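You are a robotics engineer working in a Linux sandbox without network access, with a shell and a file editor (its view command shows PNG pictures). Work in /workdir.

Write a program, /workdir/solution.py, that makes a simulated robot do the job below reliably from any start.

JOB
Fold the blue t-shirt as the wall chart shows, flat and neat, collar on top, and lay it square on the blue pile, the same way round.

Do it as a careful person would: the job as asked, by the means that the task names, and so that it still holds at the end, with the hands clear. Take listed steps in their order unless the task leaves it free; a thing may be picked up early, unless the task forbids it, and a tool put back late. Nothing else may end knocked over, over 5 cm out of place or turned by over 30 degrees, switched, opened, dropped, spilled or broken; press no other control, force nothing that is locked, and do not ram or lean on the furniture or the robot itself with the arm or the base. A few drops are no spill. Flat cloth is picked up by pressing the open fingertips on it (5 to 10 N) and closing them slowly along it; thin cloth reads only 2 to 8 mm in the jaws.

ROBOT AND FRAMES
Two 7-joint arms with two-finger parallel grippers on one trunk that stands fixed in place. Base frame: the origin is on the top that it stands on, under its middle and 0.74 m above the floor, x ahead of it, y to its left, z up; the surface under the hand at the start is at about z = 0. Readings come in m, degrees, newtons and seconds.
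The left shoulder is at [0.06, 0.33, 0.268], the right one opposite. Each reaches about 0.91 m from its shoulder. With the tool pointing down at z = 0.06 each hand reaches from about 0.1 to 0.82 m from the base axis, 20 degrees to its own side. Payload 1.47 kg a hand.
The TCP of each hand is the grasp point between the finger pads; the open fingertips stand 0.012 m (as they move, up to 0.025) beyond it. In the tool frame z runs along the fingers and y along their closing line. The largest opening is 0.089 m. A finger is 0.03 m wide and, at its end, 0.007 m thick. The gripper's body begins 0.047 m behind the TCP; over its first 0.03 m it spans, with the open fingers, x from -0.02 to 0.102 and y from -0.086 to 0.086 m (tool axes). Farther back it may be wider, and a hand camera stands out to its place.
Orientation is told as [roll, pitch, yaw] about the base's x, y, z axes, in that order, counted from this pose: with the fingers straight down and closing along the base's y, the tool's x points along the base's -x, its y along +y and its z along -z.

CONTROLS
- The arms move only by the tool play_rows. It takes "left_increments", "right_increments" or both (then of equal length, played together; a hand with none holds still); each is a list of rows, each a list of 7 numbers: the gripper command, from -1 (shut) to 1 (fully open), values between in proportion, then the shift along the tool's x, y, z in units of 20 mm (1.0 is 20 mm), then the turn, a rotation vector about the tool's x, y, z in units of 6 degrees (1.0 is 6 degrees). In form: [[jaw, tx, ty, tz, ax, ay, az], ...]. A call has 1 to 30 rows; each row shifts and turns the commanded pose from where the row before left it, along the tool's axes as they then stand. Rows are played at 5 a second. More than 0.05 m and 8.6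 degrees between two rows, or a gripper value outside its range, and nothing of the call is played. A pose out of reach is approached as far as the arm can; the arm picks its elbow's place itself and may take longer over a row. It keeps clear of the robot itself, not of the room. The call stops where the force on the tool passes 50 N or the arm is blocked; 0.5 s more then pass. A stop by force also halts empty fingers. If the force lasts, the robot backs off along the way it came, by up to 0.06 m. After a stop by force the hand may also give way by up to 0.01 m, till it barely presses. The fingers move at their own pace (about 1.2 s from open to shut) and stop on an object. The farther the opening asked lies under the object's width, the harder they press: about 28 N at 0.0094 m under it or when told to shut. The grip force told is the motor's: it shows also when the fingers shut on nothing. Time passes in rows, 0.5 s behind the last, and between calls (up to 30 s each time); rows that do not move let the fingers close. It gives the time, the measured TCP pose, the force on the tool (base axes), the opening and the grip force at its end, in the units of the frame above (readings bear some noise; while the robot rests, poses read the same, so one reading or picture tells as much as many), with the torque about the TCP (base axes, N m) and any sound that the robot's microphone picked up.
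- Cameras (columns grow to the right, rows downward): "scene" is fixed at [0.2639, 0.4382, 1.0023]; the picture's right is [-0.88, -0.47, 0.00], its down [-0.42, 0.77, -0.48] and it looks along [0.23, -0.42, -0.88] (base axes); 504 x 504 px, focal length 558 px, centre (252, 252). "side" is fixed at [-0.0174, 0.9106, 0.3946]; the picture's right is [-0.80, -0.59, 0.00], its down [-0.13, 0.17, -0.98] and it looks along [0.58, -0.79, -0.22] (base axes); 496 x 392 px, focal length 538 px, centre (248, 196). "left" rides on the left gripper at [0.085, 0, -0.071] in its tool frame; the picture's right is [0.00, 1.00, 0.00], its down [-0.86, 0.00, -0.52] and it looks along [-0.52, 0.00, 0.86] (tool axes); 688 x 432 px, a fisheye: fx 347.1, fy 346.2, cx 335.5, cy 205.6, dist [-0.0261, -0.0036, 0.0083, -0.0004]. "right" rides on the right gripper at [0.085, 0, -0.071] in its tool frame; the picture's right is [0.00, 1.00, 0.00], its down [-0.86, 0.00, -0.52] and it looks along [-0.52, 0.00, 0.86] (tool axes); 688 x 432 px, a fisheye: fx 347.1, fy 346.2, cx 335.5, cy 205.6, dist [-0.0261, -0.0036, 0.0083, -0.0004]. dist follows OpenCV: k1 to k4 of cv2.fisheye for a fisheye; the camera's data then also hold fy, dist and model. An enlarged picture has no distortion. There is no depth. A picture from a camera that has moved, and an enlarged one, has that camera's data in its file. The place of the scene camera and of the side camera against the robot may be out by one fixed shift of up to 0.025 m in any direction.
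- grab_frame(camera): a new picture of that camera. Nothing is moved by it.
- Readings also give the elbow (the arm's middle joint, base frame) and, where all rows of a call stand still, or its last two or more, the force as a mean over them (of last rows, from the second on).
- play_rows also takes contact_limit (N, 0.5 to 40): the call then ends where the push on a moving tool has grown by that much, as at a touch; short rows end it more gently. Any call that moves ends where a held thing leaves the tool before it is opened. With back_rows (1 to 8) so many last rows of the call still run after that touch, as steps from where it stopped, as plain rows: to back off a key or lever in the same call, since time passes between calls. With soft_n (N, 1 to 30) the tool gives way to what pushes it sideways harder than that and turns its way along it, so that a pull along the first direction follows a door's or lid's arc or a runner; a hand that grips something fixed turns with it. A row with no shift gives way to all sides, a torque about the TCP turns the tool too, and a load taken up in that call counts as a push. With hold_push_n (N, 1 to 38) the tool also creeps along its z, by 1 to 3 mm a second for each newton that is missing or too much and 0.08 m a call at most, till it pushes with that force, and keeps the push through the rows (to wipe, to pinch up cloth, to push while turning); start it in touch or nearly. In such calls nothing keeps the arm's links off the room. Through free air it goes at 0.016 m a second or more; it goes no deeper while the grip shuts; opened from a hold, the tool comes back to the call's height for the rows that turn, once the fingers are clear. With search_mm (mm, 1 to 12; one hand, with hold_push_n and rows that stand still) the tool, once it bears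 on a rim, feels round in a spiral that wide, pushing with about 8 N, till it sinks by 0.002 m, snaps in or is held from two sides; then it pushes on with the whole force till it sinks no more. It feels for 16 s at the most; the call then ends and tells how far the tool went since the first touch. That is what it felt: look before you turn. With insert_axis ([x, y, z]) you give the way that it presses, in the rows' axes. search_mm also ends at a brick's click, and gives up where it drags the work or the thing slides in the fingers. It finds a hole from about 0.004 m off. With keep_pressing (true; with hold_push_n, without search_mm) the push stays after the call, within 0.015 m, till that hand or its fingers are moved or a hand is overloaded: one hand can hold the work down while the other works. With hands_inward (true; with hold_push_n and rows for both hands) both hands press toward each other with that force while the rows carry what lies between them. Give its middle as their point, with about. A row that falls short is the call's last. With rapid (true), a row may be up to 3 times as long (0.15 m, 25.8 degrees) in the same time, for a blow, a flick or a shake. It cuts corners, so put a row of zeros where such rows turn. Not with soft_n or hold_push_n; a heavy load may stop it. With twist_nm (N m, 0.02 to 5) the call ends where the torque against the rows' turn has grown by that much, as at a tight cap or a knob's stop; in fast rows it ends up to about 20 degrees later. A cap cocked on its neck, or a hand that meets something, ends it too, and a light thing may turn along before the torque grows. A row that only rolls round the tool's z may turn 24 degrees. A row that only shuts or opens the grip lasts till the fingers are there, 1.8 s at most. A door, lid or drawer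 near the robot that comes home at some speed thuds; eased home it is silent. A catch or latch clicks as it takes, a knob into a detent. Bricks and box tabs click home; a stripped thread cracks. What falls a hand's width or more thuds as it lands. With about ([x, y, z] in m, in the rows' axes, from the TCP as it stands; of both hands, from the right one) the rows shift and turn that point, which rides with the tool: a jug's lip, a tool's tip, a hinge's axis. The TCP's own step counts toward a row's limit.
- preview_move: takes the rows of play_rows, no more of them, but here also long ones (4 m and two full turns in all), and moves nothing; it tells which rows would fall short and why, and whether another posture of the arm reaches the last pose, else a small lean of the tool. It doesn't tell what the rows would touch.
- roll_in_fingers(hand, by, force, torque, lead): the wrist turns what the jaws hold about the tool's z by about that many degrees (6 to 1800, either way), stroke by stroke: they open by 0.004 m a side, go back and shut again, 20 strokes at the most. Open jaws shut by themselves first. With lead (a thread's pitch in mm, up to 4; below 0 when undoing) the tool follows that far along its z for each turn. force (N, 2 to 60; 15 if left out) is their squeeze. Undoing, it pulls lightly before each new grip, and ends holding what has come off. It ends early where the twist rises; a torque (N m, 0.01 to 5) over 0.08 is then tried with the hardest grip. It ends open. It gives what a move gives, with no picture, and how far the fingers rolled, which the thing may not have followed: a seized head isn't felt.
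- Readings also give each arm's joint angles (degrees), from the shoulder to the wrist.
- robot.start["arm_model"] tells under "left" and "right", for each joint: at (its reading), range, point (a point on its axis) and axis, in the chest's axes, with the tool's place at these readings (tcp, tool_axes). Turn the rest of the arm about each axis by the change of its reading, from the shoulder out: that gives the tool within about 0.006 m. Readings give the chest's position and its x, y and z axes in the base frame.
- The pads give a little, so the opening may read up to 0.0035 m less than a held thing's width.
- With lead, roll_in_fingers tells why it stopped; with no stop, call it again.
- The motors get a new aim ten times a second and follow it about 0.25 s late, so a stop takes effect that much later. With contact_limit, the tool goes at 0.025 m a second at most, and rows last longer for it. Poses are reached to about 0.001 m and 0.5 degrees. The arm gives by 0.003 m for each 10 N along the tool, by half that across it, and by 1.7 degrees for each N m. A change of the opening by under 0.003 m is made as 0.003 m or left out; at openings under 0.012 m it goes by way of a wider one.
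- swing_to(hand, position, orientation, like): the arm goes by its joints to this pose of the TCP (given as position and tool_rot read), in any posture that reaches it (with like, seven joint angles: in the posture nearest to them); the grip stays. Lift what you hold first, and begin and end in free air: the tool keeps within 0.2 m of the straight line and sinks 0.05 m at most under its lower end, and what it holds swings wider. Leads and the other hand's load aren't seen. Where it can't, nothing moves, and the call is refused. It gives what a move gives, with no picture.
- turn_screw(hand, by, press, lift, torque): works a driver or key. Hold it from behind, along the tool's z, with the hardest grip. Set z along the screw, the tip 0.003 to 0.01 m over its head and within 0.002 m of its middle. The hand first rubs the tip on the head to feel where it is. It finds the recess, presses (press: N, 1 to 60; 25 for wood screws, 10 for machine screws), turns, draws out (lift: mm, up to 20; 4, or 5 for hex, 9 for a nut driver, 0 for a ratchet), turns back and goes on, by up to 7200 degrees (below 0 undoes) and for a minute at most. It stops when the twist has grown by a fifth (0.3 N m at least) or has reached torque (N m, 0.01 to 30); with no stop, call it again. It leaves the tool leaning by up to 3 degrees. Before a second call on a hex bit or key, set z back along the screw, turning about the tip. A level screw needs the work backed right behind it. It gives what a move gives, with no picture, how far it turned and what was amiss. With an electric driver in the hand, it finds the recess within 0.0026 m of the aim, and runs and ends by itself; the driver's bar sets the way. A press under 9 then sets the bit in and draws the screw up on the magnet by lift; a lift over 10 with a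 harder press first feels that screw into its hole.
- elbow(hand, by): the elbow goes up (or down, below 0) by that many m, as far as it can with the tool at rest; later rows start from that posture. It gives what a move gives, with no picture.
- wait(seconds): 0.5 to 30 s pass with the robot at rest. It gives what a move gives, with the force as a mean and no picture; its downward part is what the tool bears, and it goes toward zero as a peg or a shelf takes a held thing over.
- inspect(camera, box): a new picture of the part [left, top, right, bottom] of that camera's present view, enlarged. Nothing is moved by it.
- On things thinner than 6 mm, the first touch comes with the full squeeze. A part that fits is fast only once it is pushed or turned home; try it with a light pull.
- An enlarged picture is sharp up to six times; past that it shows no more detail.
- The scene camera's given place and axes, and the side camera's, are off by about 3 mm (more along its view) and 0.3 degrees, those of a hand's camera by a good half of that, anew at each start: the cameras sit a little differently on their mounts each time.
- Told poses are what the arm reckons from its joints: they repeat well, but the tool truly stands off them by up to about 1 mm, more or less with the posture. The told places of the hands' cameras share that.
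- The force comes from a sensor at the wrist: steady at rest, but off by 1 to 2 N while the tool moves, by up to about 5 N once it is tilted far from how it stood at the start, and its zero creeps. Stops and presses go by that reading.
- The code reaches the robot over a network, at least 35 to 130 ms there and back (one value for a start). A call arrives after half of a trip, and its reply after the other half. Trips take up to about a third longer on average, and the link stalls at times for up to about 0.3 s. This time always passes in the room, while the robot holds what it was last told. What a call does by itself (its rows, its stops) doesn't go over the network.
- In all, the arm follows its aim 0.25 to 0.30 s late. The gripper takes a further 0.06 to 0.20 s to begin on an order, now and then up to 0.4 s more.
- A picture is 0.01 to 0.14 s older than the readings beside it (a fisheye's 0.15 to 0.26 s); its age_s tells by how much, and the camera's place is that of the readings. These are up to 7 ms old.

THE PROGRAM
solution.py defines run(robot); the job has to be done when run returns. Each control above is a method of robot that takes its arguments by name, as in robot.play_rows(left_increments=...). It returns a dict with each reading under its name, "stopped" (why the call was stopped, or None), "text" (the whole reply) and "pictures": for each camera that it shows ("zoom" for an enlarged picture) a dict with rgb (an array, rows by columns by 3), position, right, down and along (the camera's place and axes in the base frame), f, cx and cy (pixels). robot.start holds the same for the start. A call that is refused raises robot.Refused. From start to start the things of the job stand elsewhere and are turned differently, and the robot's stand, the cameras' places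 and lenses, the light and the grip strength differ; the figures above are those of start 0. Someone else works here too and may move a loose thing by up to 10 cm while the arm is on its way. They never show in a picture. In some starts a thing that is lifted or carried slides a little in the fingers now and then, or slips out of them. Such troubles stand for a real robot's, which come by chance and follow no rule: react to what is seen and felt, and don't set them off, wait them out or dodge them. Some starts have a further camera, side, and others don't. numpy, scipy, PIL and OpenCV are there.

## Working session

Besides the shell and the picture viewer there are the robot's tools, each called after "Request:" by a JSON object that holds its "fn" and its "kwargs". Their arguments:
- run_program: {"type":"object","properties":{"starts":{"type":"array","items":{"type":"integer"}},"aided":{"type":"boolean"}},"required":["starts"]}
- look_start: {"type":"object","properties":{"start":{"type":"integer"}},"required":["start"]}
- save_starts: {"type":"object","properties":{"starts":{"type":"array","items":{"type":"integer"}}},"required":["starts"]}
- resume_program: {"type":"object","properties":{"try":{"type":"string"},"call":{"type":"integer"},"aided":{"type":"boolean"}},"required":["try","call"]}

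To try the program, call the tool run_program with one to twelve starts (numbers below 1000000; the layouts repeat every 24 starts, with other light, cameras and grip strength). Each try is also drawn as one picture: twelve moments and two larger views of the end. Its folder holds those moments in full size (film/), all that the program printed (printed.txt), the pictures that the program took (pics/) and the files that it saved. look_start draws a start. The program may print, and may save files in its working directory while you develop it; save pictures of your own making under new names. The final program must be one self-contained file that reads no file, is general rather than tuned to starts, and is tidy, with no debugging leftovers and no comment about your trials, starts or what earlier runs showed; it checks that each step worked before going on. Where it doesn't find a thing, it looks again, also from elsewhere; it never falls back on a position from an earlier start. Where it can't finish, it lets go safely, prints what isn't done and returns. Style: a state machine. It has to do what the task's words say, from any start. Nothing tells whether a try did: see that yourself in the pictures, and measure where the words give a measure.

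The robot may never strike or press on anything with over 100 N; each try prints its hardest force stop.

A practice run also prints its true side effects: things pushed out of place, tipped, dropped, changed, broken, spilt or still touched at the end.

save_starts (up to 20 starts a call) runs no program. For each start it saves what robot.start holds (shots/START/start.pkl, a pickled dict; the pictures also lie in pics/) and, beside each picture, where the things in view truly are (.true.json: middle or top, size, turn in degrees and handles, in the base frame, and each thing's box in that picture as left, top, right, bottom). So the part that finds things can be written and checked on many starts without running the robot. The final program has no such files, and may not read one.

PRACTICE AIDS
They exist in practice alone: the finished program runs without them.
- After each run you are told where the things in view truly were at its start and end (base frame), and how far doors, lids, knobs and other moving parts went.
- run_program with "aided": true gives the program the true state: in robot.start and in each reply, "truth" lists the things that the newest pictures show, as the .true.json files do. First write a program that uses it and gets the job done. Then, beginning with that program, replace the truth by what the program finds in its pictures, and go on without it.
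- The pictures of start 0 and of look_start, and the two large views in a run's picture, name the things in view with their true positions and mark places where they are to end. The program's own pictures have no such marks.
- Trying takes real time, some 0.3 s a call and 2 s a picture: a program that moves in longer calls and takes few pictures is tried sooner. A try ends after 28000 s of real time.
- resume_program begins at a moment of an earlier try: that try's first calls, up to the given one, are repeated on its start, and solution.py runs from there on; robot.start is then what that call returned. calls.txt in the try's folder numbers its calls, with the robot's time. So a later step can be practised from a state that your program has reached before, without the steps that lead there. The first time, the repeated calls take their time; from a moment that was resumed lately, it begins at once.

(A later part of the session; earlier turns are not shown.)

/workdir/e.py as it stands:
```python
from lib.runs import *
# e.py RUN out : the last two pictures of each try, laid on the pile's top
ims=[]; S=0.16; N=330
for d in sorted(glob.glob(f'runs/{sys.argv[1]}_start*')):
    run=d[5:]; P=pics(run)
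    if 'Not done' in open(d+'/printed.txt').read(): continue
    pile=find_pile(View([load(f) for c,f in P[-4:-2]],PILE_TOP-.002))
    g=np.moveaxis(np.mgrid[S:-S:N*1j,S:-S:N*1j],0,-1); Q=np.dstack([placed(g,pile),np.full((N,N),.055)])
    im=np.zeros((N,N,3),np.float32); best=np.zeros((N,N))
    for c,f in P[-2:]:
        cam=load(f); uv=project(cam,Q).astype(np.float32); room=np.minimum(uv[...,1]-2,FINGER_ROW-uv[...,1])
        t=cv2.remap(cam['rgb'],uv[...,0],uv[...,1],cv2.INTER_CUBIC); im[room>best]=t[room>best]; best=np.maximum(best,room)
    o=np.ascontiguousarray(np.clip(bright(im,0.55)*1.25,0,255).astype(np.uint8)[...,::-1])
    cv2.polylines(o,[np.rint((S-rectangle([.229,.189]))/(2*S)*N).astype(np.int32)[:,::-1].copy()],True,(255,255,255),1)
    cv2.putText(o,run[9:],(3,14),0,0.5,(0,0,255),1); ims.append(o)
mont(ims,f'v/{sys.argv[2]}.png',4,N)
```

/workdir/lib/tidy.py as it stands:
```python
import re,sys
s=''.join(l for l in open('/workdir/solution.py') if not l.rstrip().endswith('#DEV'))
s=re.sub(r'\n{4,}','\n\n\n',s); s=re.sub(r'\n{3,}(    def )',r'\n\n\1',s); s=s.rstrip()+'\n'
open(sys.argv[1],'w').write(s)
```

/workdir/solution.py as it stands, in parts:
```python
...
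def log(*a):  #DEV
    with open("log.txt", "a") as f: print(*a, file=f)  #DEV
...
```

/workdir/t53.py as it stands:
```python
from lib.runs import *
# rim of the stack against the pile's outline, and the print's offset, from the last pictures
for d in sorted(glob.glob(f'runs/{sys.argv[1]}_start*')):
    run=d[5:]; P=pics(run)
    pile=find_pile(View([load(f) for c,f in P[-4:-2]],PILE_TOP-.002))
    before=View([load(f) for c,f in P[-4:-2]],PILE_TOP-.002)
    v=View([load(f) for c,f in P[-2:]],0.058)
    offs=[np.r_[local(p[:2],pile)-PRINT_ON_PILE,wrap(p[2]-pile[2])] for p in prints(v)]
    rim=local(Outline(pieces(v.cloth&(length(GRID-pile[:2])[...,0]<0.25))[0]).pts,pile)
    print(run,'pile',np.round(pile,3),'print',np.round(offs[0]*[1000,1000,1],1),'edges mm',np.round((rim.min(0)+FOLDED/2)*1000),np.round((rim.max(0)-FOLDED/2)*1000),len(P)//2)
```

```bash
cd /workdir; python3 lib/tidy.py /tmp/final.py; cp /tmp/final.py solution.py; python3 -m py_compile solution.py; grep -c "DEV\|log(" solution.py; python3 -m pyflakes solution.py 2>/dev/null | head; cp solution.py old/solution_025.py; mkdir -p old/025; cp lib/{head,see,shirt,pile,kin,moves,arms,job4}.py old/025/; md5sum solution.py; wc -l solution.py; diff old/solution_023.py solution.py
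```

```text
2
76773c33d6f914cdb00ef5b9bc79ccfe  solution.py
1459 solution.py
428,429c428,429
< def swept(hand, q):
<     """The balls of an arm all along its way from rest, through the poses q and back."""
---
> def swept(hand, q, steps=3):
>     """The balls of an arm all along its way from rest, through the poses q and back, at so many steps of each leg."""
433c433
<     return balls(hand, np.concatenate([way[..., :-1, :] + share * legs for share in (0, 1 / 3, 2 / 3)], -2)).astype(np.float32)
---
>     return balls(hand, np.concatenate([way[..., :-1, :] + share * legs for share in np.arange(steps) / steps], -2)).astype(np.float32)
850c850,852
<         """Whether the arms can go from rest through these poses and lift off again."""
---
>         """Whether the arms can go from rest through these poses and lift off again, without meeting each other."""
>         if len(paths) > 1 and apart(*(swept(hand, q, 15) for hand, q in paths.items())) < -0.005:
>             return False
979c981
< CREASES = np.array([0.089, 0.087])
---
> CREASES = np.array([0.085, 0.087])
1151a1154
>         collar_miss = 0.0 if self.done[-1] == "draw" else abs(np.mean([self.tip(self.pose, (1, 0.2 * side))[1] for side in (1, -1)]))
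1154c1157,1158
<         flat = min(parts[:3]) > 0.7 - 0.08 * ease and parts[3] > 0.7 and max(self.hem_miss.values()) < 0.035 + 0.004 * ease and reach > 0.175 - 0.007 * ease
---
>         flat = (min(parts[:3]) > 0.7 - 0.08 * ease and parts[3] > 0.7 and max(self.hem_miss.values()) < 0.035 + 0.004 * ease
>                 and reach > 0.175 - 0.007 * ease and collar_miss < 0.01 + 0.004 * ease)
1417c1421,1424
<         """Measure how the shirt lies on the pile; if it is off, take it down to fold it anew."""
---
>         """Measure how the shirt lies on the pile; if it is off or a layer sticks out, take it down to fold it anew.
> 
>         While many steps are left, a layer may stick out only as far as the chart allows.
>         """
1419,1423c1426,1435
<         found = prints(view) or prints(View(self.pictures("left", self.pile[:2])[0], STACK_TOP))
<         offs = [np.r_[local(pose[:2], self.pile) - PRINT_ON_PILE, wrap(pose[2] - self.pile[2])] for pose in found]
<         rim = local(Outline(pieces(view.cloth & (length(GRID - self.pile[:2])[..., 0] < 0.25))[0]).pts, self.pile)
<         if any(np.all(np.abs(off) < [0.026, 0.025, 10]) for off in offs) and np.max(np.abs(rim) - FOLDED / 2) < 0.023:
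<             return None
---
>         self.shirt = Outline(pieces(view.cloth & (length(GRID - self.pile[:2])[..., 0] < 0.25))[0])
>         overhang = np.max(np.abs(local(self.shirt.pts, self.pile)) - FOLDED / 2)
>         for pose in prints(view) or prints(View(self.pictures("left", self.pile[:2])[0], STACK_TOP)):
>             off = np.r_[local(pose[:2], self.pile) - PRINT_ON_PILE, wrap(pose[2] - self.pile[2])]
>             flanks = np.array([self.flank(self.pile + [0, 0, off[2] / 2], side, -0.09, 0.085) for side in (1, -1)])
>             bulge = np.max(flanks.max(1) - np.median(flanks, 1))
>             if np.all(np.abs(off) < [0.026, 0.025, 10]) and overhang < 0.023 and bulge < np.interp(len(self.done), (15, 35), (0.0105, 0.015)):
>                 return None
>         if len(self.done) > MOST_STEPS - 20:
>             raise Unfinished("the shirt lies on the pile, but not neatly enough")
```

```bash
cd /workdir; grep -n "DEV\|log(" solution.py; sed -n 1,40p solution.py; cat lib/tidy.py
```

```text
129:        warm, green, light = np.log((r + 4) / (b + 4)), np.log((g + 4) / np.sqrt((r + 4) * (b + 4))), np.log(g + 4)
145:        slope = np.stack(np.gradient(cv2.GaussianBlur(np.log(self.rgb[..., 2] + 4), (0, 0), 1.0)), -1)
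"""Fold the blue t-shirt as the wall chart shows and lay it on the blue pile.

The hand cameras map the table from above. The shirt is strung out, spread, and laid again by pairs of corners until it lies flat
and face down. Then its sides and sleeves are folded in, its hem is folded up to the collar, and it is turned over onto the pile.
After each step the shirt is looked at anew, and what is seen decides the next state.

Lengths are in metres, angles in degrees. The shirt's own frame has its origin in the middle of the hem and x toward the collar.
"""

import cv2
import numpy as np
from scipy import ndimage
from scipy.spatial.transform import Rotation as Rot

HANDS = ("left", "right")
SIDE = {"left": 1.0, "right": -1.0}
SHOULDER = {hand: np.array([0.06, 0.33 * SIDE[hand], 0.268]) for hand in HANDS}
BASE_RADIUS, MAST_RADIUS = 0.066, 0.05
OPEN = 0.0888
TIP = 0.025
CAMERA_ON_HAND = np.array([0.085, 0.0, -0.071 - TIP])


def unit(v):
    return np.asarray(v, float) / max(np.linalg.norm(v), 1e-9)


def length(v):
    return np.linalg.norm(v, axis=-1, keepdims=True)


def heading(v):
    return float(np.degrees(np.arctan2(v[1], v[0])))


def toward(deg):
    return np.stack([np.cos(np.radians(deg)), np.sin(np.radians(deg))], -1)


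def wrap(deg):
import re,sys
s=''.join(l for l in open('/workdir/solution.py') if not l.rstrip().endswith('#DEV'))
s=re.sub(r'\n{4,}','\n\n\n',s); s=re.sub(r'\n{3,}(    def )',r'\n\n\1',s); s=s.rstrip()+'\n'
open(sys.argv[1],'w').write(s)
```

Request:
{"fn": "run_program", "kwargs": {"starts": [1024,1025,1026,1027,1028,1029,1030,1031,1032,1033,1034,1035]}}

```text
start 1024: the program ran to its end; ended at 766 s after 416 calls; force stops 0; side effects: none; picture: runs/026_start1024/film.png
truly, at the start (base frame, m): blue t-shirt middle [0.215, 0.015, 0.022], its own corners (two of the hem, then the upper outer ends) [[0.192, 0.036, 0.001], [0.191, 0.006, 0.002], [0.268, -0.008, 0.001], [0.137, -0.026, 0.006]], the middle of its top edge [0.271, 0.074, 0.012], 24% lying open; folded blue t-shirt middle [0.489, -0.086, 0.031], turned -72.0 degrees; folded blue t-shirt middle [0.492, -0.077, 0.01], turned -74.0 degrees; minute hand middle [0.616, -0.269, 0.004], turned -37.0 degrees; small hour marker middle [0.548, -0.331, 0.012], turned -45.0 degrees; large hour marker middle [0.516, -0.363, 0.012], turned -45.0 degrees
truly, at the end (base frame, m): blue t-shirt middle [0.482, -0.096, 0.055], its own corners (two of the hem, then the upper outer ends) [[0.505, 0.004, 0.064], [0.579, -0.109, 0.047], [0.497, -0.043, 0.065], [0.53, -0.147, 0.058]], the middle of its top edge [0.589, -0.069, 0.043], 28% lying open; folded blue t-shirt middle [0.489, -0.086, 0.031], turned -72.0 degrees
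truly, parts that move: teal mailer right inner wall turns from 90 (shut) to 0 (open) degrees: 0 at the start, 0 to 0 on the way, 0 at the end; teal mailer right lid wing turns from 90 (shut) to 0 (open) degrees: 0 at the start, 0 to 0 on the way, 0 at the end; teal mailer right wall top turns from 90 (shut) to 0 (open) degrees: 0 at the start, 0 to 0 on the way, 0 at the end; teal mailer right back ear turns from 90 (shut) to 0 (open) degrees: 0 at the start, 0 to 0 on the way, 0 at the end; teal mailer right outer wall turns from 90 (shut) to 0 (open) degrees: -0 at the start, -0 to -0 on the way, -0 at the end; teal mailer right front ear turns from 90 (shut) to 0 (open) degrees: -0 at the start, -0 to -0 on the way, -0 at the end

start 1025: the program ran to its end; ended at 783 s after 415 calls; force stops 0; side effects: none; picture: runs/026_start1025/film.png
truly, at the start (base frame, m): blue t-shirt middle [0.374, 0.101, 0.022], its own corners (two of the hem, then the upper outer ends) [[0.38, 0.132, 0.001], [0.354, 0.117, 0.002], [0.383, 0.044, 0.001], [0.298, 0.146, 0.006]], the middle of its top edge [0.453, 0.085, 0.012], 24% lying open; folded blue t-shirt middle [0.436, -0.186, 0.031], turned -99.0 degrees; folded blue t-shirt middle [0.446, -0.189, 0.01], turned -102.0 degrees; star paperweight middle [0.205, 0.421, 0.008], turned -82.0 degrees; heart paperweight middle [0.113, 0.421, 0.008], turned -100.0 degrees; minute hand middle [0.396, -0.426, 0.004], turned -82.0 degrees; teal mailer right lid wing middle [0.263, 0.632, 0.002], turned to 0.0 degrees (shut 90.0, open 0.0); small hour marker middle [0.303, -0.422, 0.012], turned -90.0 degrees
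truly, at the end (base frame, m): blue t-shirt middle [0.42, -0.179, 0.057], its own corners (two of the hem, then the upper outer ends) [[0.54, -0.157, 0.045], [0.494, -0.249, 0.052], [0.447, -0.136, 0.058], [0.428, -0.215, 0.066]], the middle of its top edge [0.521, -0.203, 0.047], 25% lying open; folded blue t-shirt middle [0.436, -0.186, 0.031], turned -99.0 degrees; folded blue t-shirt middle [0.446, -0.189, 0.01], turned -102.0 degrees; small hour marker middle [0.303, -0.422, 0.012], turned -90.0 degrees; large hour marker middle [0.258, -0.422, 0.012], turned -90.0 degrees; star paperweight middle [0.205, 0.421, 0.008], turned -82.0 degrees; small hour marker middle [0.213, -0.422, 0.012], turned -90.0 degrees
truly, parts that move: teal mailer right lid wing turns from 90 (shut) to 0 (open) degrees: 0 at the start, 0 to 0 on the way, 0 at the end; teal mailer right back ear turns from 90 (shut) to 0 (open) degrees: 0 at the start, 0 to 0 on the way, 0 at the end; teal mailer tuck flap turns from 90 (shut) to 0 (open) degrees: -0 at the start, -0 to -0 on the way, -0 at the end; teal mailer right inner wall turns from 90 (shut) to 0 (open) degrees: 0 at the start, 0 to 0 on the way, 0 at the end; teal mailer lid turns from 90 (shut) to 0 (open) degrees: -0 at the start, -0 to -0 on the way, -0 at the end; teal mailer right wall top turns from 90 (shut) to 0 (open) degrees: 0 at the start, 0 to 0 on the way, 0 at the end; teal mailer right outer wall turns from 90 (shut) to 0 (open) degrees: -0 at the start, -0 to -0 on the way, -0 at the end; teal mailer back wall turns from 90 (shut) to 0 (open) degrees: -0 at the start, -0 to -0 on the way, -0 at the end

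start 1026: the program ran to its end; ended at 720 s after 357 calls; force stops 0; side effects: none; picture: runs/026_start1026/film.png
truly, at the start (base frame, m): blue t-shirt middle [0.477, 0.055, 0.022], its own corners (two of the hem, then the upper outer ends) [[0.468, 0.085, 0.001], [0.452, 0.06, 0.002], [0.509, 0.007, 0.001], [0.388, 0.062, 0.006]], the middle of its top edge [0.555, 0.075, 0.012], 25% lying open; folded blue t-shirt middle [0.273, -0.269, 0.031], turned -84.0 degrees; folded blue t-shirt middle [0.285, -0.26, 0.01], turned -87.0 degrees; star paperweight middle [0.255, 0.421, 0.008], turned -82.0 degrees; heart paperweight middle [0.163, 0.421, 0.008], turned -100.0 degrees; minute hand middle [0.446, -0.426, 0.004], turned -82.0 degrees; small hour marker middle [0.353, -0.422, 0.012], turned -90.0 degrees; large hour marker middle [0.308, -0.422, 0.012], turned -90.0 degrees
truly, at the end (base frame, m): blue t-shirt middle [0.255, -0.272, 0.056], its own corners (two of the hem, then the upper outer ends) [[0.345, -0.225, 0.056], [0.346, -0.299, 0.059], [0.262, -0.271, 0.058], [0.281, -0.316, 0.058]], the middle of its top edge [0.363, -0.271, 0.044], 25% lying open; folded blue t-shirt middle [0.273, -0.269, 0.031], turned -84.0 degrees; folded blue t-shirt middle [0.285, -0.26, 0.01], turned -87.0 degrees; large hour marker middle [0.308, -0.422, 0.012], turned -90.0 degrees; small hour marker middle [0.263, -0.422, 0.012], turned -90.0 degrees; small hour marker middle [0.353, -0.422, 0.012], turned -90.0 degrees; star paperweight middle [0.255, 0.421, 0.008], turned -82.0 degrees; heart paperweight middle [0.163, 0.421, 0.008], turned -100.0 degrees
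truly, parts that move: teal mailer right lid wing turns from 90 (shut) to 0 (open) degrees: 0 at the start, 0 to 0 on the way, 0 at the end; teal mailer right back ear turns from 90 (shut) to 0 (open) degrees: 0 at the start, 0 to 0 on the way, 0 at the end; teal mailer right inner wall turns from 90 (shut) to 0 (open) degrees: 0 at the start, 0 to 0 on the way, 0 at the end; teal mailer right wall top turns from 90 (shut) to 0 (open) degrees: 0 at the start, 0 to 0 on the way, 0 at the end; teal mailer tuck flap turns from 90 (shut) to 0 (open) degrees: -0 at the start, -0 to -0 on the way, -0 at the end; teal mailer lid turns from 90 (shut) to 0 (open) degrees: -0 at the start, -0 to -0 on the way, -0 at the end; teal mailer right outer wall turns from 90 (shut) to 0 (open) degrees: -0 at the start, -0 to -0 on the way, -0 at the end; teal mailer back wall turns from 90 (shut) to 0 (open) degrees: -0 at the start, -0 to -0 on the way, -0 at the end

start 1027: the program ran to its end; ended at 460 s after 224 calls; force stops 0; side effects: none; picture: runs/026_start1027/film.png
truly, at the start (base frame, m): blue t-shirt middle [0.448, 0.094, 0.022], its own corners (two of the hem, then the upper outer ends) [[0.442, 0.125, 0.001], [0.423, 0.102, 0.002], [0.476, 0.044, 0.001], [0.36, 0.109, 0.006]], the middle of its top edge [0.527, 0.108, 0.012], 25% lying open; folded blue t-shirt middle [0.253, -0.094, 0.031], turned -84.0 degrees; folded blue t-shirt middle [0.265, -0.086, 0.01], turned -87.0 degrees; star paperweight middle [0.255, 0.471, 0.008], turned -82.0 degrees; small hour marker middle [0.353, -0.371, 0.012], turned -90.0 degrees; large hour marker middle [0.308, -0.371, 0.012], turned -90.0 degrees; minute hand middle [0.446, -0.376,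 0.004], turned -82.0 degrees; heart paperweight middle [0.163, 0.471, 0.008], turned -100.0 degrees; small hour marker middle [0.263, -0.371, 0.012], turned -90.0 degrees
truly, at the end (base frame, m): blue t-shirt middle [0.239, -0.092, 0.057], its own corners (two of the hem, then the upper outer ends) [[0.33, -0.052, 0.047], [0.315, -0.123, 0.045], [0.278, -0.037, 0.062], [0.267, -0.08, 0.054]], the middle of its top edge [0.348, -0.075, 0.043], 26% lying open; folded blue t-shirt middle [0.253, -0.094, 0.031], turned -84.0 degrees; large hour marker middle [0.308, -0.371, 0.012], turned -90.0 degrees; small hour marker middle [0.263, -0.371, 0.012], turned -90.0 degrees; small hour marker middle [0.353, -0.371, 0.012], turned -90.0 degrees; folded blue t-shirt middle [0.265, -0.086, 0.01], turned -87.0 degrees; small hour marker middle [0.308, -0.416, 0.012], turned -90.0 degrees; large hour marker middle [0.263, -0.416, 0.012], turned -90.0 degrees; small hour marker middle [0.353, -0.416, 0.012], turned -90.0 degrees; minute hand middle [0.446, -0.376, 0.004], turned -82.0 degrees; marker holder middle [0.308, -0.439, 0.004], turned -90.0 degrees
truly, parts that move: teal mailer right lid wing turns from 90 (shut) to 0 (open) degrees: 0 at the start, 0 to 0 on the way, 0 at the end; teal mailer right back ear turns from 90 (shut) to 0 (open) degrees: 0 at the start, 0 to 0 on the way, 0 at the end; teal mailer tuck flap turns from 90 (shut) to 0 (open) degrees: -0 at the start, -0 to -0 on the way, -0 at the end; teal mailer lid turns from 90 (shut) to 0 (open) degrees: -0 at the start, -0 to -0 on the way, -0 at the end; teal mailer right inner wall turns from 90 (shut) to 0 (open) degrees: 0 at the start, 0 to 0 on the way, 0 at the end; teal mailer right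 wall top turns from 90 (shut) to 0 (open) degrees: 0 at the start, 0 to 0 on the way, 0 at the end; teal mailer right outer wall turns from 90 (shut) to 0 (open) degrees: -0 at the start, -0 to -0 on the way, -0 at the end; teal mailer back wall turns from 90 (shut) to 0 (open) degrees: -0 at the start, -0 to -0 on the way, -0 at the end

start 1028: the program ran to its end; ended at 535 s after 264 calls; force stops 0; side effects: none; picture: runs/026_start1028/film.png
truly, at the start (base frame, m): blue t-shirt middle [0.418, 0.215, 0.022], its own corners (two of the hem, then the upper outer ends) [[0.421, 0.247, 0.001], [0.397, 0.23, 0.002], [0.43, 0.159, 0.001], [0.339, 0.256, 0.006]], the middle of its top edge [0.498, 0.204, 0.012], 24% lying open; folded blue t-shirt middle [0.393, -0.13, 0.031], turned -59.0 degrees; folded blue t-shirt middle [0.398, -0.125, 0.01], turned -61.0 degrees; star paperweight middle [0.255, 0.521, 0.008], turned -82.0 degrees; heart paperweight middle [0.163, 0.521, 0.008], turned -100.0 degrees; teal mailer right lid wing middle [0.312, 0.732, 0.002], turned to 0.0 degrees (shut 90.0, open 0.0); teal mailer right back ear middle [0.214, 0.723, 0.002], turned to 0.0 degrees (shut 90.0, open 0.0); minute hand middle [0.446, -0.326, 0.004], turned -82.0 degrees; teal mailer right inner wall middle [0.118, 0.632, 0.002], turned to 0.0 degrees (shut 90.0, open 0.0); small hour marker middle [0.353, -0.321, 0.012], turned -90.0 degrees; teal mailer right wall top middle [0.118, 0.671, 0.002], turned to 0.0 degrees (shut 90.0, open 0.0); mailer leaflet middle [0.606, 0.846, 0.133], turned -90.0 degrees; boxed key chain middle [0.053, 0.521, 0.008], turned -86.0 degrees; teal mailer tuck flap middle [0.405, 0.846, 0.002],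 turned to -0.0 degrees (shut 90.0, open 0.0)
truly, at the end (base frame, m): blue t-shirt middle [0.381, -0.13, 0.055], its own corners (two of the hem, then the upper outer ends) [[0.437, -0.007, 0.05], [0.5, -0.147, 0.056], [0.394, -0.108, 0.05], [0.422, -0.128, 0.046]], the middle of its top edge [0.466, -0.07, 0.044], 27% lying open; folded blue t-shirt middle [0.393, -0.13, 0.031], turned -59.0 degrees; large hour marker middle [0.308, -0.321, 0.012], turned -90.0 degrees; small hour marker middle [0.263, -0.321, 0.012], turned -90.0 degrees; small hour marker middle [0.353, -0.321, 0.012], turned -90.0 degrees; small hour marker middle [0.308, -0.366, 0.012], turned -90.0 degrees; large hour marker middle [0.263, -0.366, 0.012], turned -90.0 degrees; small hour marker middle [0.353, -0.366, 0.012], turned -90.0 degrees; folded blue t-shirt middle [0.398, -0.125, 0.01], turned -61.0 degrees; marker holder middle [0.308, -0.389, 0.004], turned -90.0 degrees; small hour marker middle [0.308, -0.411, 0.012], turned -90.0 degrees; small hour marker middle [0.263, -0.411, 0.012], turned -90.0 degrees; large hour marker middle [0.353, -0.411, 0.012], turned -90.0 degrees; minute hand middle [0.446, -0.326, 0.004], turned -82.0 degrees; large hour marker middle [0.308, -0.456, 0.012], turned -90.0 degrees; hour hand middle [0.437, -0.392, 0.004], turned -82.0 degrees
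truly, parts that move: teal mailer right lid wing turns from 90 (shut) to 0 (open) degrees: 0 at the start, 0 to 0 on the way, 0 at the end; teal mailer right back ear turns from 90 (shut) to 0 (open) degrees: 0 at the start, 0 to 0 on the way, 0 at the end; teal mailer right inner wall turns from 90 (shut) to 0 (open) degrees: 0 at the start, 0 to 0 on the way, 0 at the end; teal mailer right wall top turns from 90 (shut) to 0 (open) degrees: 0 at the start, 0 to 0 on the way, 0 at the end; teal mailer tuck flap turns from 90 (shut) to 0 (open) degrees: -0 at the start, -0 to -0 on the way, -0 at the end; teal mailer lid turns from 90 (shut) to 0 (open) degrees: -0 at the start, -0 to -0 on the way, -0 at the end; teal mailer right outer wall turns from 90 (shut) to 0 (open) degrees: -0 at the start, -0 to -0 on the way, -0 at the end; teal mailer back wall turns from 90 (shut) to 0 (open) degrees: -0 at the start, -0 to -0 on the way, -0 at the end

start 1029: the program ran to its end; ended at 498 s after 247 calls; force stops 0; side effects: none; picture: runs/026_start1029/film.png
truly, at the start (base frame, m): blue t-shirt middle [0.393, 0.111, 0.022], its own corners (two of the hem, then the upper outer ends) [[0.393, 0.143, 0.001], [0.371, 0.123, 0.002], [0.412, 0.057, 0.001], [0.31, 0.142, 0.006]], the middle of its top edge [0.474, 0.11, 0.012], 24% lying open; folded blue t-shirt middle [0.289, -0.093, 0.031], turned -105.0 degrees; star paperweight middle [0.205, 0.471, 0.008], turned -82.0 degrees; folded blue t-shirt middle [0.299, -0.093, 0.01], turned -107.0 degrees; heart paperweight middle [0.113, 0.471, 0.008], turned -100.0 degrees
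truly, at the end (base frame, m): blue t-shirt middle [0.28, -0.097, 0.056], its own corners (two of the hem, then the upper outer ends) [[0.389, -0.069, 0.047], [0.363, -0.151, 0.045], [0.31, -0.125, 0.047], [0.337, -0.084, 0.065]], the middle of its top edge [0.382, -0.138, 0.043], 27% lying open; folded blue t-shirt middle [0.289, -0.093, 0.031], turned -105.0 degrees; small hour marker middle [0.303, -0.372, 0.012], turned -90.0 degrees; large hour marker middle [0.258, -0.372, 0.012], turned -90.0 degrees; folded blue t-shirt middle [0.299, -0.093, 0.01], turned -107.0 degrees; small hour marker middle [0.213, -0.372, 0.012], turned -90.0 degrees; small hour marker middle [0.303, -0.417, 0.012], turned -90.0 degrees; small hour marker middle [0.258, -0.417, 0.012], turned -90.0 degrees; minute hand middle [0.396, -0.376, 0.004], turned -82.0 degrees; large hour marker middle [0.213, -0.417, 0.012], turned -90.0 degrees; marker holder middle [0.258, -0.439, 0.004], turned -90.0 degrees
truly, parts that move: teal mailer right lid wing turns from 90 (shut) to 0 (open) degrees: 0 at the start, 0 to 0 on the way, 0 at the end; teal mailer right back ear turns from 90 (shut) to 0 (open) degrees: 0 at the start, 0 to 0 on the way, 0 at the end; teal mailer tuck flap turns from 90 (shut) to 0 (open) degrees: -0 at the start, -0 to -0 on the way, -0 at the end; teal mailer lid turns from 90 (shut) to 0 (open) degrees: -0 at the start, -0 to -0 on the way, -0 at the end; teal mailer right inner wall turns from 90 (shut) to 0 (open) degrees: 0 at the start, 0 to 0 on the way, 0 at the end; teal mailer right wall top turns from 90 (shut) to 0 (open) degrees: 0 at the start, 0 to 0 on the way, 0 at the end; teal mailer right outer wall turns from 90 (shut) to 0 (open) degrees: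 -0 at the start, -0 to -0 on the way, -0 at the end; teal mailer back wall turns from 90 (shut) to 0 (open) degrees: -0 at the start, -0 to -0 on the way, -0 at the end

start 1030: the program ran to its end; ended at 388 s after 190 calls; force stops 0; side effects: none; picture: runs/026_start1030/film.png
truly, at the start (base frame, m): blue t-shirt middle [0.35, 0.035, 0.022], its own corners (two of the hem, then the upper outer ends) [[0.346, 0.066, 0.001], [0.326, 0.044, 0.002], [0.375, -0.017, 0.001], [0.263, 0.055, 0.006]], the middle of its top edge [0.43, 0.044, 0.012], 24% lying open; folded blue t-shirt middle [0.371, -0.184, 0.031], turned -87.0 degrees; folded blue t-shirt middle [0.382, -0.179, 0.01], turned -90.0 degrees; star paperweight middle [0.155, 0.421, 0.008], turned -82.0 degrees; minute hand middle [0.346, -0.426, 0.004], turned -82.0 degrees; heart paperweight middle [0.063, 0.421, 0.008], turned -100.0 degrees
truly, at the end (base frame, m): blue t-shirt middle [0.356, -0.185, 0.057], its own corners (two of the hem, then the upper outer ends) [[0.45, -0.138, 0.046], [0.44, -0.218, 0.048], [0.406, -0.174, 0.057], [0.397, -0.213, 0.076]], the middle of its top edge [0.464, -0.176, 0.043], 26% lying open; folded blue t-shirt middle [0.371, -0.184, 0.031], turned -87.0 degrees; folded blue t-shirt middle [0.382, -0.179, 0.01], turned -90.0 degrees; small hour marker middle [0.253, -0.421, 0.012], turned -90.0 degrees; large hour marker middle [0.208, -0.421, 0.012], turned -90.0 degrees; minute hand middle [0.346, -0.426, 0.004], turned -82.0 degrees
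truly, parts that move: teal mailer right lid wing turns from 90 (shut) to 0 (open) degrees: 0 at the start, 0 to 0 on the way, 0 at the end; teal mailer right back ear turns from 90 (shut) to 0 (open) degrees: 0 at the start, 0 to 0 on the way, 0 at the end; teal mailer right inner wall turns from 90 (shut) to 0 (open) degrees: 0 at the start, 0 to 0 on the way, 0 at the end; teal mailer tuck flap turns from 90 (shut) to 0 (open) degrees: -0 at the start, -0 to -0 on the way, -0 at the end; teal mailer right wall top turns from 90 (shut) to 0 (open) degrees: 0 at the start, 0 to 0 on the way, 0 at the end; teal mailer lid turns from 90 (shut) to 0 (open) degrees: -0 at the start, -0 to -0 on the way, -0 at the end; teal mailer right outer wall turns from 90 (shut) to 0 (open) degrees: -0 at the start, -0 to -0 on the way, -0 at the end; teal mailer back wall turns from 90 (shut) to 0 (open) degrees: -0 at the start, -0 to -0 on the way, -0 at the end

start 1031: the program ran to its end; ended at 570 s after 282 calls; force stops 0; side effects: none; picture: runs/026_start1031/film.png
truly, at the start (base frame, m): blue t-shirt middle [0.318, 0.134, 0.022], its own corners (two of the hem, then the upper outer ends) [[0.324, 0.165, 0.001], [0.298, 0.151, 0.002], [0.324, 0.077, 0.001], [0.243, 0.181, 0.006]], the middle of its top edge [0.396, 0.116, 0.012], 25% lying open; star paperweight middle [0.155, 0.421, 0.008], turned -82.0 degrees; folded blue t-shirt middle [0.314, -0.238, 0.031], turned -112.0 degrees; folded blue t-shirt middle [0.324, -0.234, 0.01], turned -115.0 degrees; heart paperweight middle [0.063, 0.421, 0.008], turned -100.0 degrees
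truly, at the end (base frame, m): blue t-shirt middle [0.298, -0.232, 0.057], its own corners (two of the hem, then the upper outer ends) [[0.398, -0.229, 0.062], [0.346, -0.318, 0.051], [0.348, -0.207, 0.068], [0.302, -0.277, 0.06]], the middle of its top edge [0.396, -0.278, 0.043], 27% lying open; folded blue t-shirt middle [0.314, -0.238, 0.031], turned -112.0 degrees; folded blue t-shirt middle [0.324, -0.234, 0.01], turned -115.0 degrees; small hour marker middle [0.253, -0.421, 0.012], turned -90.0 degrees; large hour marker middle [0.208, -0.421, 0.012], turned -90.0 degrees; minute hand middle [0.346, -0.426, 0.004], turned -82.0 degrees
truly, parts that move: teal mailer right lid wing turns from 90 (shut) to 0 (open) degrees: 0 at the start, 0 to 0 on the way, 0 at the end; teal mailer right back ear turns from 90 (shut) to 0 (open) degrees: 0 at the start, 0 to 0 on the way, 0 at the end; teal mailer tuck flap turns from 90 (shut) to 0 (open) degrees: -0 at the start, -0 to -0 on the way, -0 at the end; teal mailer right inner wall turns from 90 (shut) to 0 (open) degrees: 0 at the start, 0 to 0 on the way, 0 at the end; teal mailer lid turns from 90 (shut) to 0 (open) degrees: -0 at the start, -0 to -0 on the way, -0 at the end; teal mailer right wall top turns from 90 (shut) to 0 (open) degrees: 0 at the start, 0 to 0 on the way, 0 at the end; teal mailer right outer wall turns from 90 (shut) to 0 (open) degrees: -0 at the start, -0 to -0 on the way, -0 at the end; teal mailer back wall turns from 90 (shut) to 0 (open) degrees: -0 at the start, -0 to -0 on the way, -0 at the end

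start 1032: the program ran to its end; ended at 436 s after 215 calls; force stops 1, the hardest at 50 N; side effects: none; picture: runs/026_start1032/film.png
truly, at the start (base frame, m): blue t-shirt middle [0.367, 0.143, 0.022], its own corners (two of the hem, then the upper outer ends) [[0.368, 0.174, 0.001], [0.345, 0.155, 0.002], [0.385, 0.087, 0.001], [0.284, 0.175, 0.006]], the middle of its top edge [0.448, 0.139, 0.012], 25% lying open; folded blue t-shirt middle [0.416, -0.092, 0.031], turned -121.0 degrees; folded blue t-shirt middle [0.424, -0.09, 0.01], turned -124.0 degrees; star paperweight middle [0.205, 0.521, 0.008], turned -82.0 degrees; teal mailer right lid wing middle [0.263, 0.732, 0.002], turned to 0.0 degrees (shut 90.0, open 0.0); heart paperweight middle [0.113, 0.521, 0.008], turned -100.0 degrees; mailer leaflet middle [0.557, 0.846, 0.133], turned -90.0 degrees; teal mailer right back ear middle [0.165, 0.723, 0.002], turned to 0.0 degrees (shut 90.0, open 0.0); teal mailer tuck flap middle [0.355, 0.846, 0.002], turned to -0.0 degrees (shut 90.0, open 0.0); teal mailer lid middle [0.262, 0.846, 0.002], turned to -0.0 degrees (shut 90.0, open 0.0); teal mailer right inner wall middle [0.068, 0.632, 0.002], turned to 0.0 degrees (shut 90.0, open 0.0); teal mailer right wall top middle [0.068, 0.671, 0.002], turned to 0.0 degrees (shut 90.0, open 0.0)
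truly, at the end (base frame, m): blue t-shirt middle [0.401, -0.09, 0.056], its own corners (two of the hem, then the upper outer ends) [[0.495, -0.116, 0.058], [0.447, -0.175, 0.052], [0.402, -0.119, 0.058], [0.455, -0.07, 0.059]], the middle of its top edge [0.482, -0.156, 0.043], 26% lying open; small hour marker middle [0.303, -0.322, 0.012], turned -90.0 degrees; large hour marker middle [0.258, -0.322, 0.012], turned -90.0 degrees; small hour marker middle [0.213, -0.322, 0.012], turned -90.0 degrees; small hour marker middle [0.303, -0.367, 0.012], turned -90.0 degrees; small hour marker middle [0.258, -0.367, 0.012], turned -90.0 degrees; folded blue t-shirt middle [0.416, -0.092, 0.031], turned -121.0 degrees; minute hand middle [0.396, -0.326, 0.004], turned -82.0 degrees; large hour marker middle [0.213, -0.367, 0.012], turned -90.0 degrees; large hour marker middle [0.303, -0.412, 0.012], turned -90.0 degrees; marker holder middle [0.258, -0.389, 0.004], turned -90.0 degrees; small hour marker middle [0.258, -0.412, 0.012], turned -90.0 degrees; hour hand middle [0.387, -0.392, 0.004], turned -82.0 degrees; small hour marker middle [0.213, -0.412, 0.012], turned -90.0 degrees; folded blue t-shirt middle [0.424, -0.09, 0.01], turned -124.0 degrees; small hour marker middle [0.303, -0.457, 0.012], turned -90.0 degrees
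truly, parts that move: teal mailer right lid wing turns from 90 (shut) to 0 (open) degrees: 0 at the start, 0 to 0 on the way, 0 at the end; teal mailer right back ear turns from 90 (shut) to 0 (open) degrees: 0 at the start, 0 to 0 on the way, 0 at the end; teal mailer tuck flap turns from 90 (shut) to 0 (open) degrees: -0 at the start, -0 to -0 on the way, -0 at the end; teal mailer lid turns from 90 (shut) to 0 (open) degrees: -0 at the start, -0 to -0 on the way, -0 at the end; teal mailer right inner wall turns from 90 (shut) to 0 (open) degrees: 0 at the start, 0 to 0 on the way, 0 at the end; teal mailer right wall top turns from 90 (shut) to 0 (open) degrees: 0 at the start, 0 to 0 on the way, 0 at the end; teal mailer right outer wall turns from 90 (shut) to 0 (open) degrees: -0 at the start, -0 to -0 on the way, -0 at the end; teal mailer back wall turns from 90 (shut) to 0 (open) degrees: -0 at the start, -0 to -0 on the way, -0 at the end

start 1033: the program ran to its end; ended at 2294 s after 1091 calls; force stops 0; side effects: none; picture: runs/026_start1033/film.png
truly, at the start (base frame, m): blue t-shirt middle [0.223, 0.091, 0.022], its own corners (two of the hem, then the upper outer ends) [[0.204, 0.115, 0.001], [0.198, 0.086, 0.002], [0.272, 0.059, 0.001], [0.139, 0.063, 0.006]], the middle of its top edge [0.288, 0.14, 0.012], 25% lying open; folded blue t-shirt middle [0.488, -0.092, 0.031], turned -21.0 degrees; folded blue t-shirt middle [0.488, -0.082, 0.01], turned -23.0 degrees; minute hand middle [0.616, -0.269, 0.004], turned -37.0 degrees; small hour marker middle [0.548, -0.331, 0.012], turned -45.0 degrees; large hour marker middle [0.516, -0.363, 0.012], turned -45.0 degrees
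truly, at the end (base frame, m): blue t-shirt middle [0.22, -0.022, 0.016], its own corners (two of the hem, then the upper outer ends) [[0.266, -0.106, 0.019], [0.11, -0.178, 0.003], [0.243, 0.039, 0.031], [0.317, -0.008, 0.007]], the middle of its top edge [0.291, 0.112, 0.017], 41% lying open
truly, parts that move: teal mailer right inner wall turns from 90 (shut) to 0 (open) degrees: 0 at the start, 0 to 0 on the way, 0 at the end; teal mailer right lid wing turns from 90 (shut) to 0 (open) degrees: 0 at the start, 0 to 0 on the way, 0 at the end; teal mailer right back ear turns from 90 (shut) to 0 (open) degrees: 0 at the start, 0 to 0 on the way, 0 at the end; teal mailer right wall top turns from 90 (shut) to 0 (open) degrees: 0 at the start, 0 to 0 on the way, 0 at the end; teal mailer right outer wall turns from 90 (shut) to 0 (open) degrees: -0 at the start, -0 to -0 on the way, -0 at the end; teal mailer lid turns from 90 (shut) to 0 (open) degrees: -0 at the start, -0 to -0 on the way, -0 at the end; teal mailer tuck flap turns from 90 (shut) to 0 (open) degrees: -0 at the start, -0 to -0 on the way, -0 at the end; teal mailer right front ear turns from 90 (shut) to 0 (open) degrees: -0 at the start, -0 to -0 on the way, -0 at the end
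Not done: the shirt does not lie neatly folded on the pile after many attempts

start 1034: the program ran to its end; ended at 1122 s after 589 calls; force stops 0; side effects: none; picture: runs/026_start1034/film.png
truly, at the start (base frame, m): blue t-shirt middle [0.26, 0.074, 0.022], its own corners (two of the hem, then the upper outer ends) [[0.231, 0.085, 0.001], [0.241, 0.057, 0.002], [0.318, 0.072, 0.001], [0.202, 0.007, 0.006]], the middle of its top edge [0.29, 0.149, 0.012], 25% lying open; folded blue t-shirt middle [0.538, -0.122, 0.031], turned -57.0 degrees; folded blue t-shirt middle [0.546, -0.116, 0.01], turned -59.0 degrees; minute hand middle [0.616, -0.269, 0.004], turned -37.0 degrees; small hour marker middle [0.548, -0.331, 0.012], turned -45.0 degrees; large hour marker middle [0.516, -0.363, 0.012], turned -45.0 degrees
truly, at the end (base frame, m): blue t-shirt middle [0.536, -0.133, 0.053], its own corners (two of the hem, then the upper outer ends) [[0.598, -0.021, 0.047], [0.658, -0.125, 0.048], [0.551, -0.09, 0.052], [0.596, -0.128, 0.05]], the middle of its top edge [0.638, -0.086, 0.051], 29% lying open
truly, parts that move: teal mailer right inner wall turns from 90 (shut) to 0 (open) degrees: 0 at the start, 0 to 0 on the way, 0 at the end; teal mailer right lid wing turns from 90 (shut) to 0 (open) degrees: 0 at the start, 0 to 0 on the way, 0 at the end; teal mailer right wall top turns from 90 (shut) to 0 (open) degrees: 0 at the start, 0 to 0 on the way, 0 at the end; teal mailer right back ear turns from 90 (shut) to 0 (open) degrees: 0 at the start, 0 to 0 on the way, 0 at the end; teal mailer right outer wall turns from 90 (shut) to 0 (open) degrees: -0 at the start, -0 to -0 on the way, -0 at the end

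start 1035: the program ran to its end; ended at 810 s after 397 calls; force stops 2, the hardest at 50 N; side effects: none; picture: runs/026_start1035/film.png
truly, at the start (base frame, m): blue t-shirt middle [0.43, 0.158, 0.022], its own corners (two of the hem, then the upper outer ends) [[0.42, 0.188, 0.001], [0.405, 0.162, 0.002], [0.466, 0.113, 0.001], [0.342, 0.16, 0.006]], the middle of its top edge [0.507, 0.183, 0.012], 24% lying open; folded blue t-shirt middle [0.306, -0.183, 0.031], turned -61.0 degrees; folded blue t-shirt middle [0.312, -0.178, 0.01], turned -64.0 degrees; star paperweight middle [0.255, 0.421, 0.008], turned -82.0 degrees; heart paperweight middle [0.163, 0.421, 0.008], turned -100.0 degrees
truly, at the end (base frame, m): blue t-shirt middle [0.291, -0.193, 0.057], its own corners (two of the hem, then the upper outer ends) [[0.332, -0.085, 0.044], [0.385, -0.183, 0.049], [0.337, -0.181, 0.055], [0.324, -0.139, 0.049]], the middle of its top edge [0.394, -0.154, 0.043], 27% lying open; folded blue t-shirt middle [0.306, -0.183, 0.031], turned -61.0 degrees; folded blue t-shirt middle [0.312, -0.178, 0.01], turned -64.0 degrees; star paperweight middle [0.332, 0.344, 0.008], turned -20.0 degrees; large hour marker middle [0.308, -0.421, 0.012], turned -90.0 degrees; small hour marker middle [0.263, -0.421, 0.012], turned -90.0 degrees; small hour marker middle [0.353, -0.421, 0.012], turned -90.0 degrees; heart paperweight middle [0.163, 0.421, 0.008], turned -100.0 degrees
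truly, parts that move: teal mailer right lid wing turns from 90 (shut) to 0 (open) degrees: 0 at the start, 0 to 0 on the way, 0 at the end; teal mailer right back ear turns from 90 (shut) to 0 (open) degrees: 0 at the start, 0 to 0 on the way, 0 at the end; teal mailer right inner wall turns from 90 (shut) to 0 (open) degrees: 0 at the start, 0 to 0 on the way, 0 at the end; teal mailer tuck flap turns from 90 (shut) to 0 (open) degrees: -0 at the start, -0 to -0 on the way, -0 at the end; teal mailer lid turns from 90 (shut) to 0 (open) degrees: -0 at the start, -0 to -0 on the way, -0 at the end; teal mailer right wall top turns from 90 (shut) to 0 (open) degrees: 0 at the start, 0 to 0 on the way, 0 at the end; teal mailer right outer wall turns from 90 (shut) to 0 (open) degrees: -0 at the start, -0 to -0 on the way, -0 at the end; teal mailer back wall turns from 90 (shut) to 0 (open) degrees: -0 at the start, -0 to -0 on the way, -0 at the end
```

```bash
cd /workdir; export OMP_NUM_THREADS=1; timeout 100 python3 e.py 026 out; timeout 100 python3 t53.py 026; md5sum solution.py
```

```text
026_start1024 pile [ 0.488 -0.089 17.015] print [10.4 -7.2 -5.6] edges mm [ 7. -6.] [-2. -1.] 26
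026_start1025 pile [ 0.438 -0.182 -9.188] print [-5.3  7.1 -3. ] edges mm [-1.  4.] [-10.   1.] 27
026_start1026 pile [ 0.271 -0.268  5.564] print [ 0.1 -7.  -6.3] edges mm [-1.  1.] [ -8. -10.] 24
026_start1027 pile [ 0.252 -0.094  6.332] print [ 2.4 -1.2 -0.2] edges mm [7. 8.] [-5. -3.] 16
026_start1028 pile [ 0.391 -0.128 31.492] print [2.6 8.7 3.2] edges mm [2. 7.] [-11.  10.] 19
026_start1029 pile [  0.289  -0.091 -14.598] print [  2.9 -20.6  -2.8] edges mm [ 7. -7.] [-3. -3.] 17
026_start1030 pile [ 0.371 -0.185  2.4  ] print [-1.8 -9.2  2.2] edges mm [0. 2.] [-11.   7.] 14
026_start1031 pile [  0.312  -0.238 -22.227] print [-2.2 -0.8  1.2] edges mm [ 0. -1.] [-11.  -3.] 19
026_start1032 pile [  0.417  -0.092 -30.133] print [  0.3 -16.   -0.9] edges mm [ 3. -4.] [-10.  -8.] 15
026_start1033 pile [ 0.495 -0.058 67.274] print [ 1.3  7.2 -0.3] edges mm [-0. 20.] [-12.   9.] 61
026_start1034 pile [ 0.54  -0.127 32.482] print [-4.5 -9.9 -3.9] edges mm [  6. -12.] [-4.  6.] 37
026_start1035 pile [ 0.305 -0.183 28.774] print [ -1.8 -13.5  -3.3] edges mm [-2. -0.] [-11.   7.] 27
76773c33d6f914cdb00ef5b9bc79ccfe  solution.py
```

View /workdir/v/out.png

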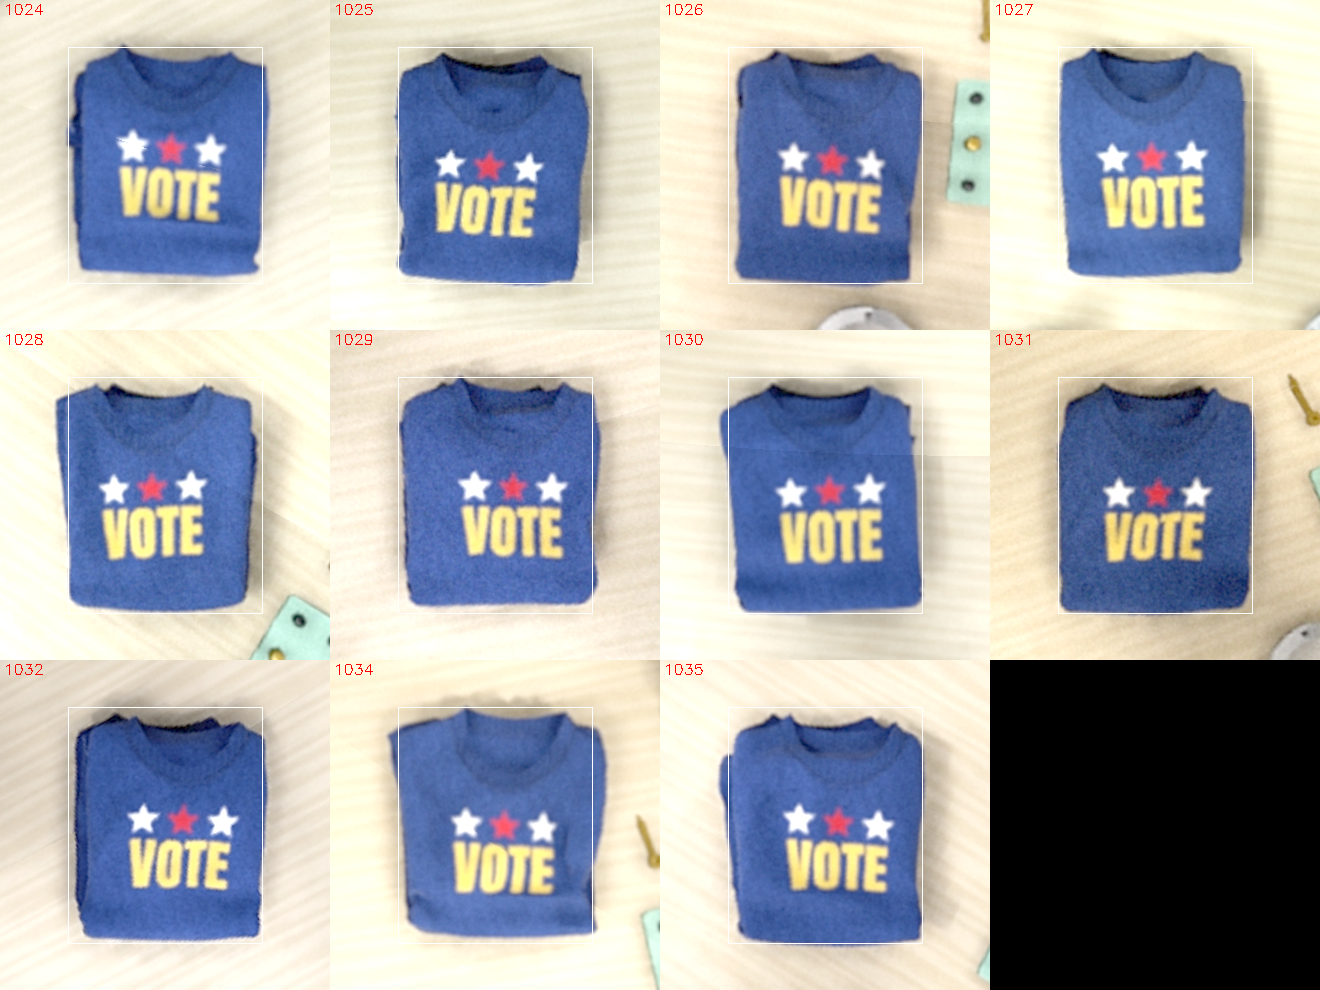

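```bash
cd /workdir; export OMP_NUM_THREADS=1; cat t54.py; K=1 C=7 timeout 100 python3 t54.py 026 out 1035:0:27; cat runs/026_start1035/printed.txt | head; grep -n -i "stop\|force" runs/026_start1035/calls.txt runs/026_start1032/calls.txt | cut -c1-200 | head; head -5 runs/026_start1035/calls.txt
```

```text
from lib.runs import *
# t54.py RUN out start:i0:i1 ... : top views of a try without a log
ims=[]; k=float(os.environ.get('K',0.75)); cols=int(os.environ.get('C',6))
for a in sys.argv[3:]:
    w=a.split(':'); P=pics(f'{sys.argv[1]}_start{w[0]}')
    for i in range(int(w[1]),min(int(w[2])+1,len(P)//2)):
        v=View([load(f) for c,f in P[2*i:2*i+2]])
        ims.append(show(bright(v.rgb),box=(0.05,0.78,-0.35,0.5),k=k,marks=[],text=f'{w[0]} i{i}'))
mont(ims,f'v/{sys.argv[2]}.png',cols,ims[0].shape[0])
1 1.6 s play_rows
2 5.4 s swing_to
3 9.2 s swing_to
4 10.9 s play_rows
5 11.0 s grab_frame
```

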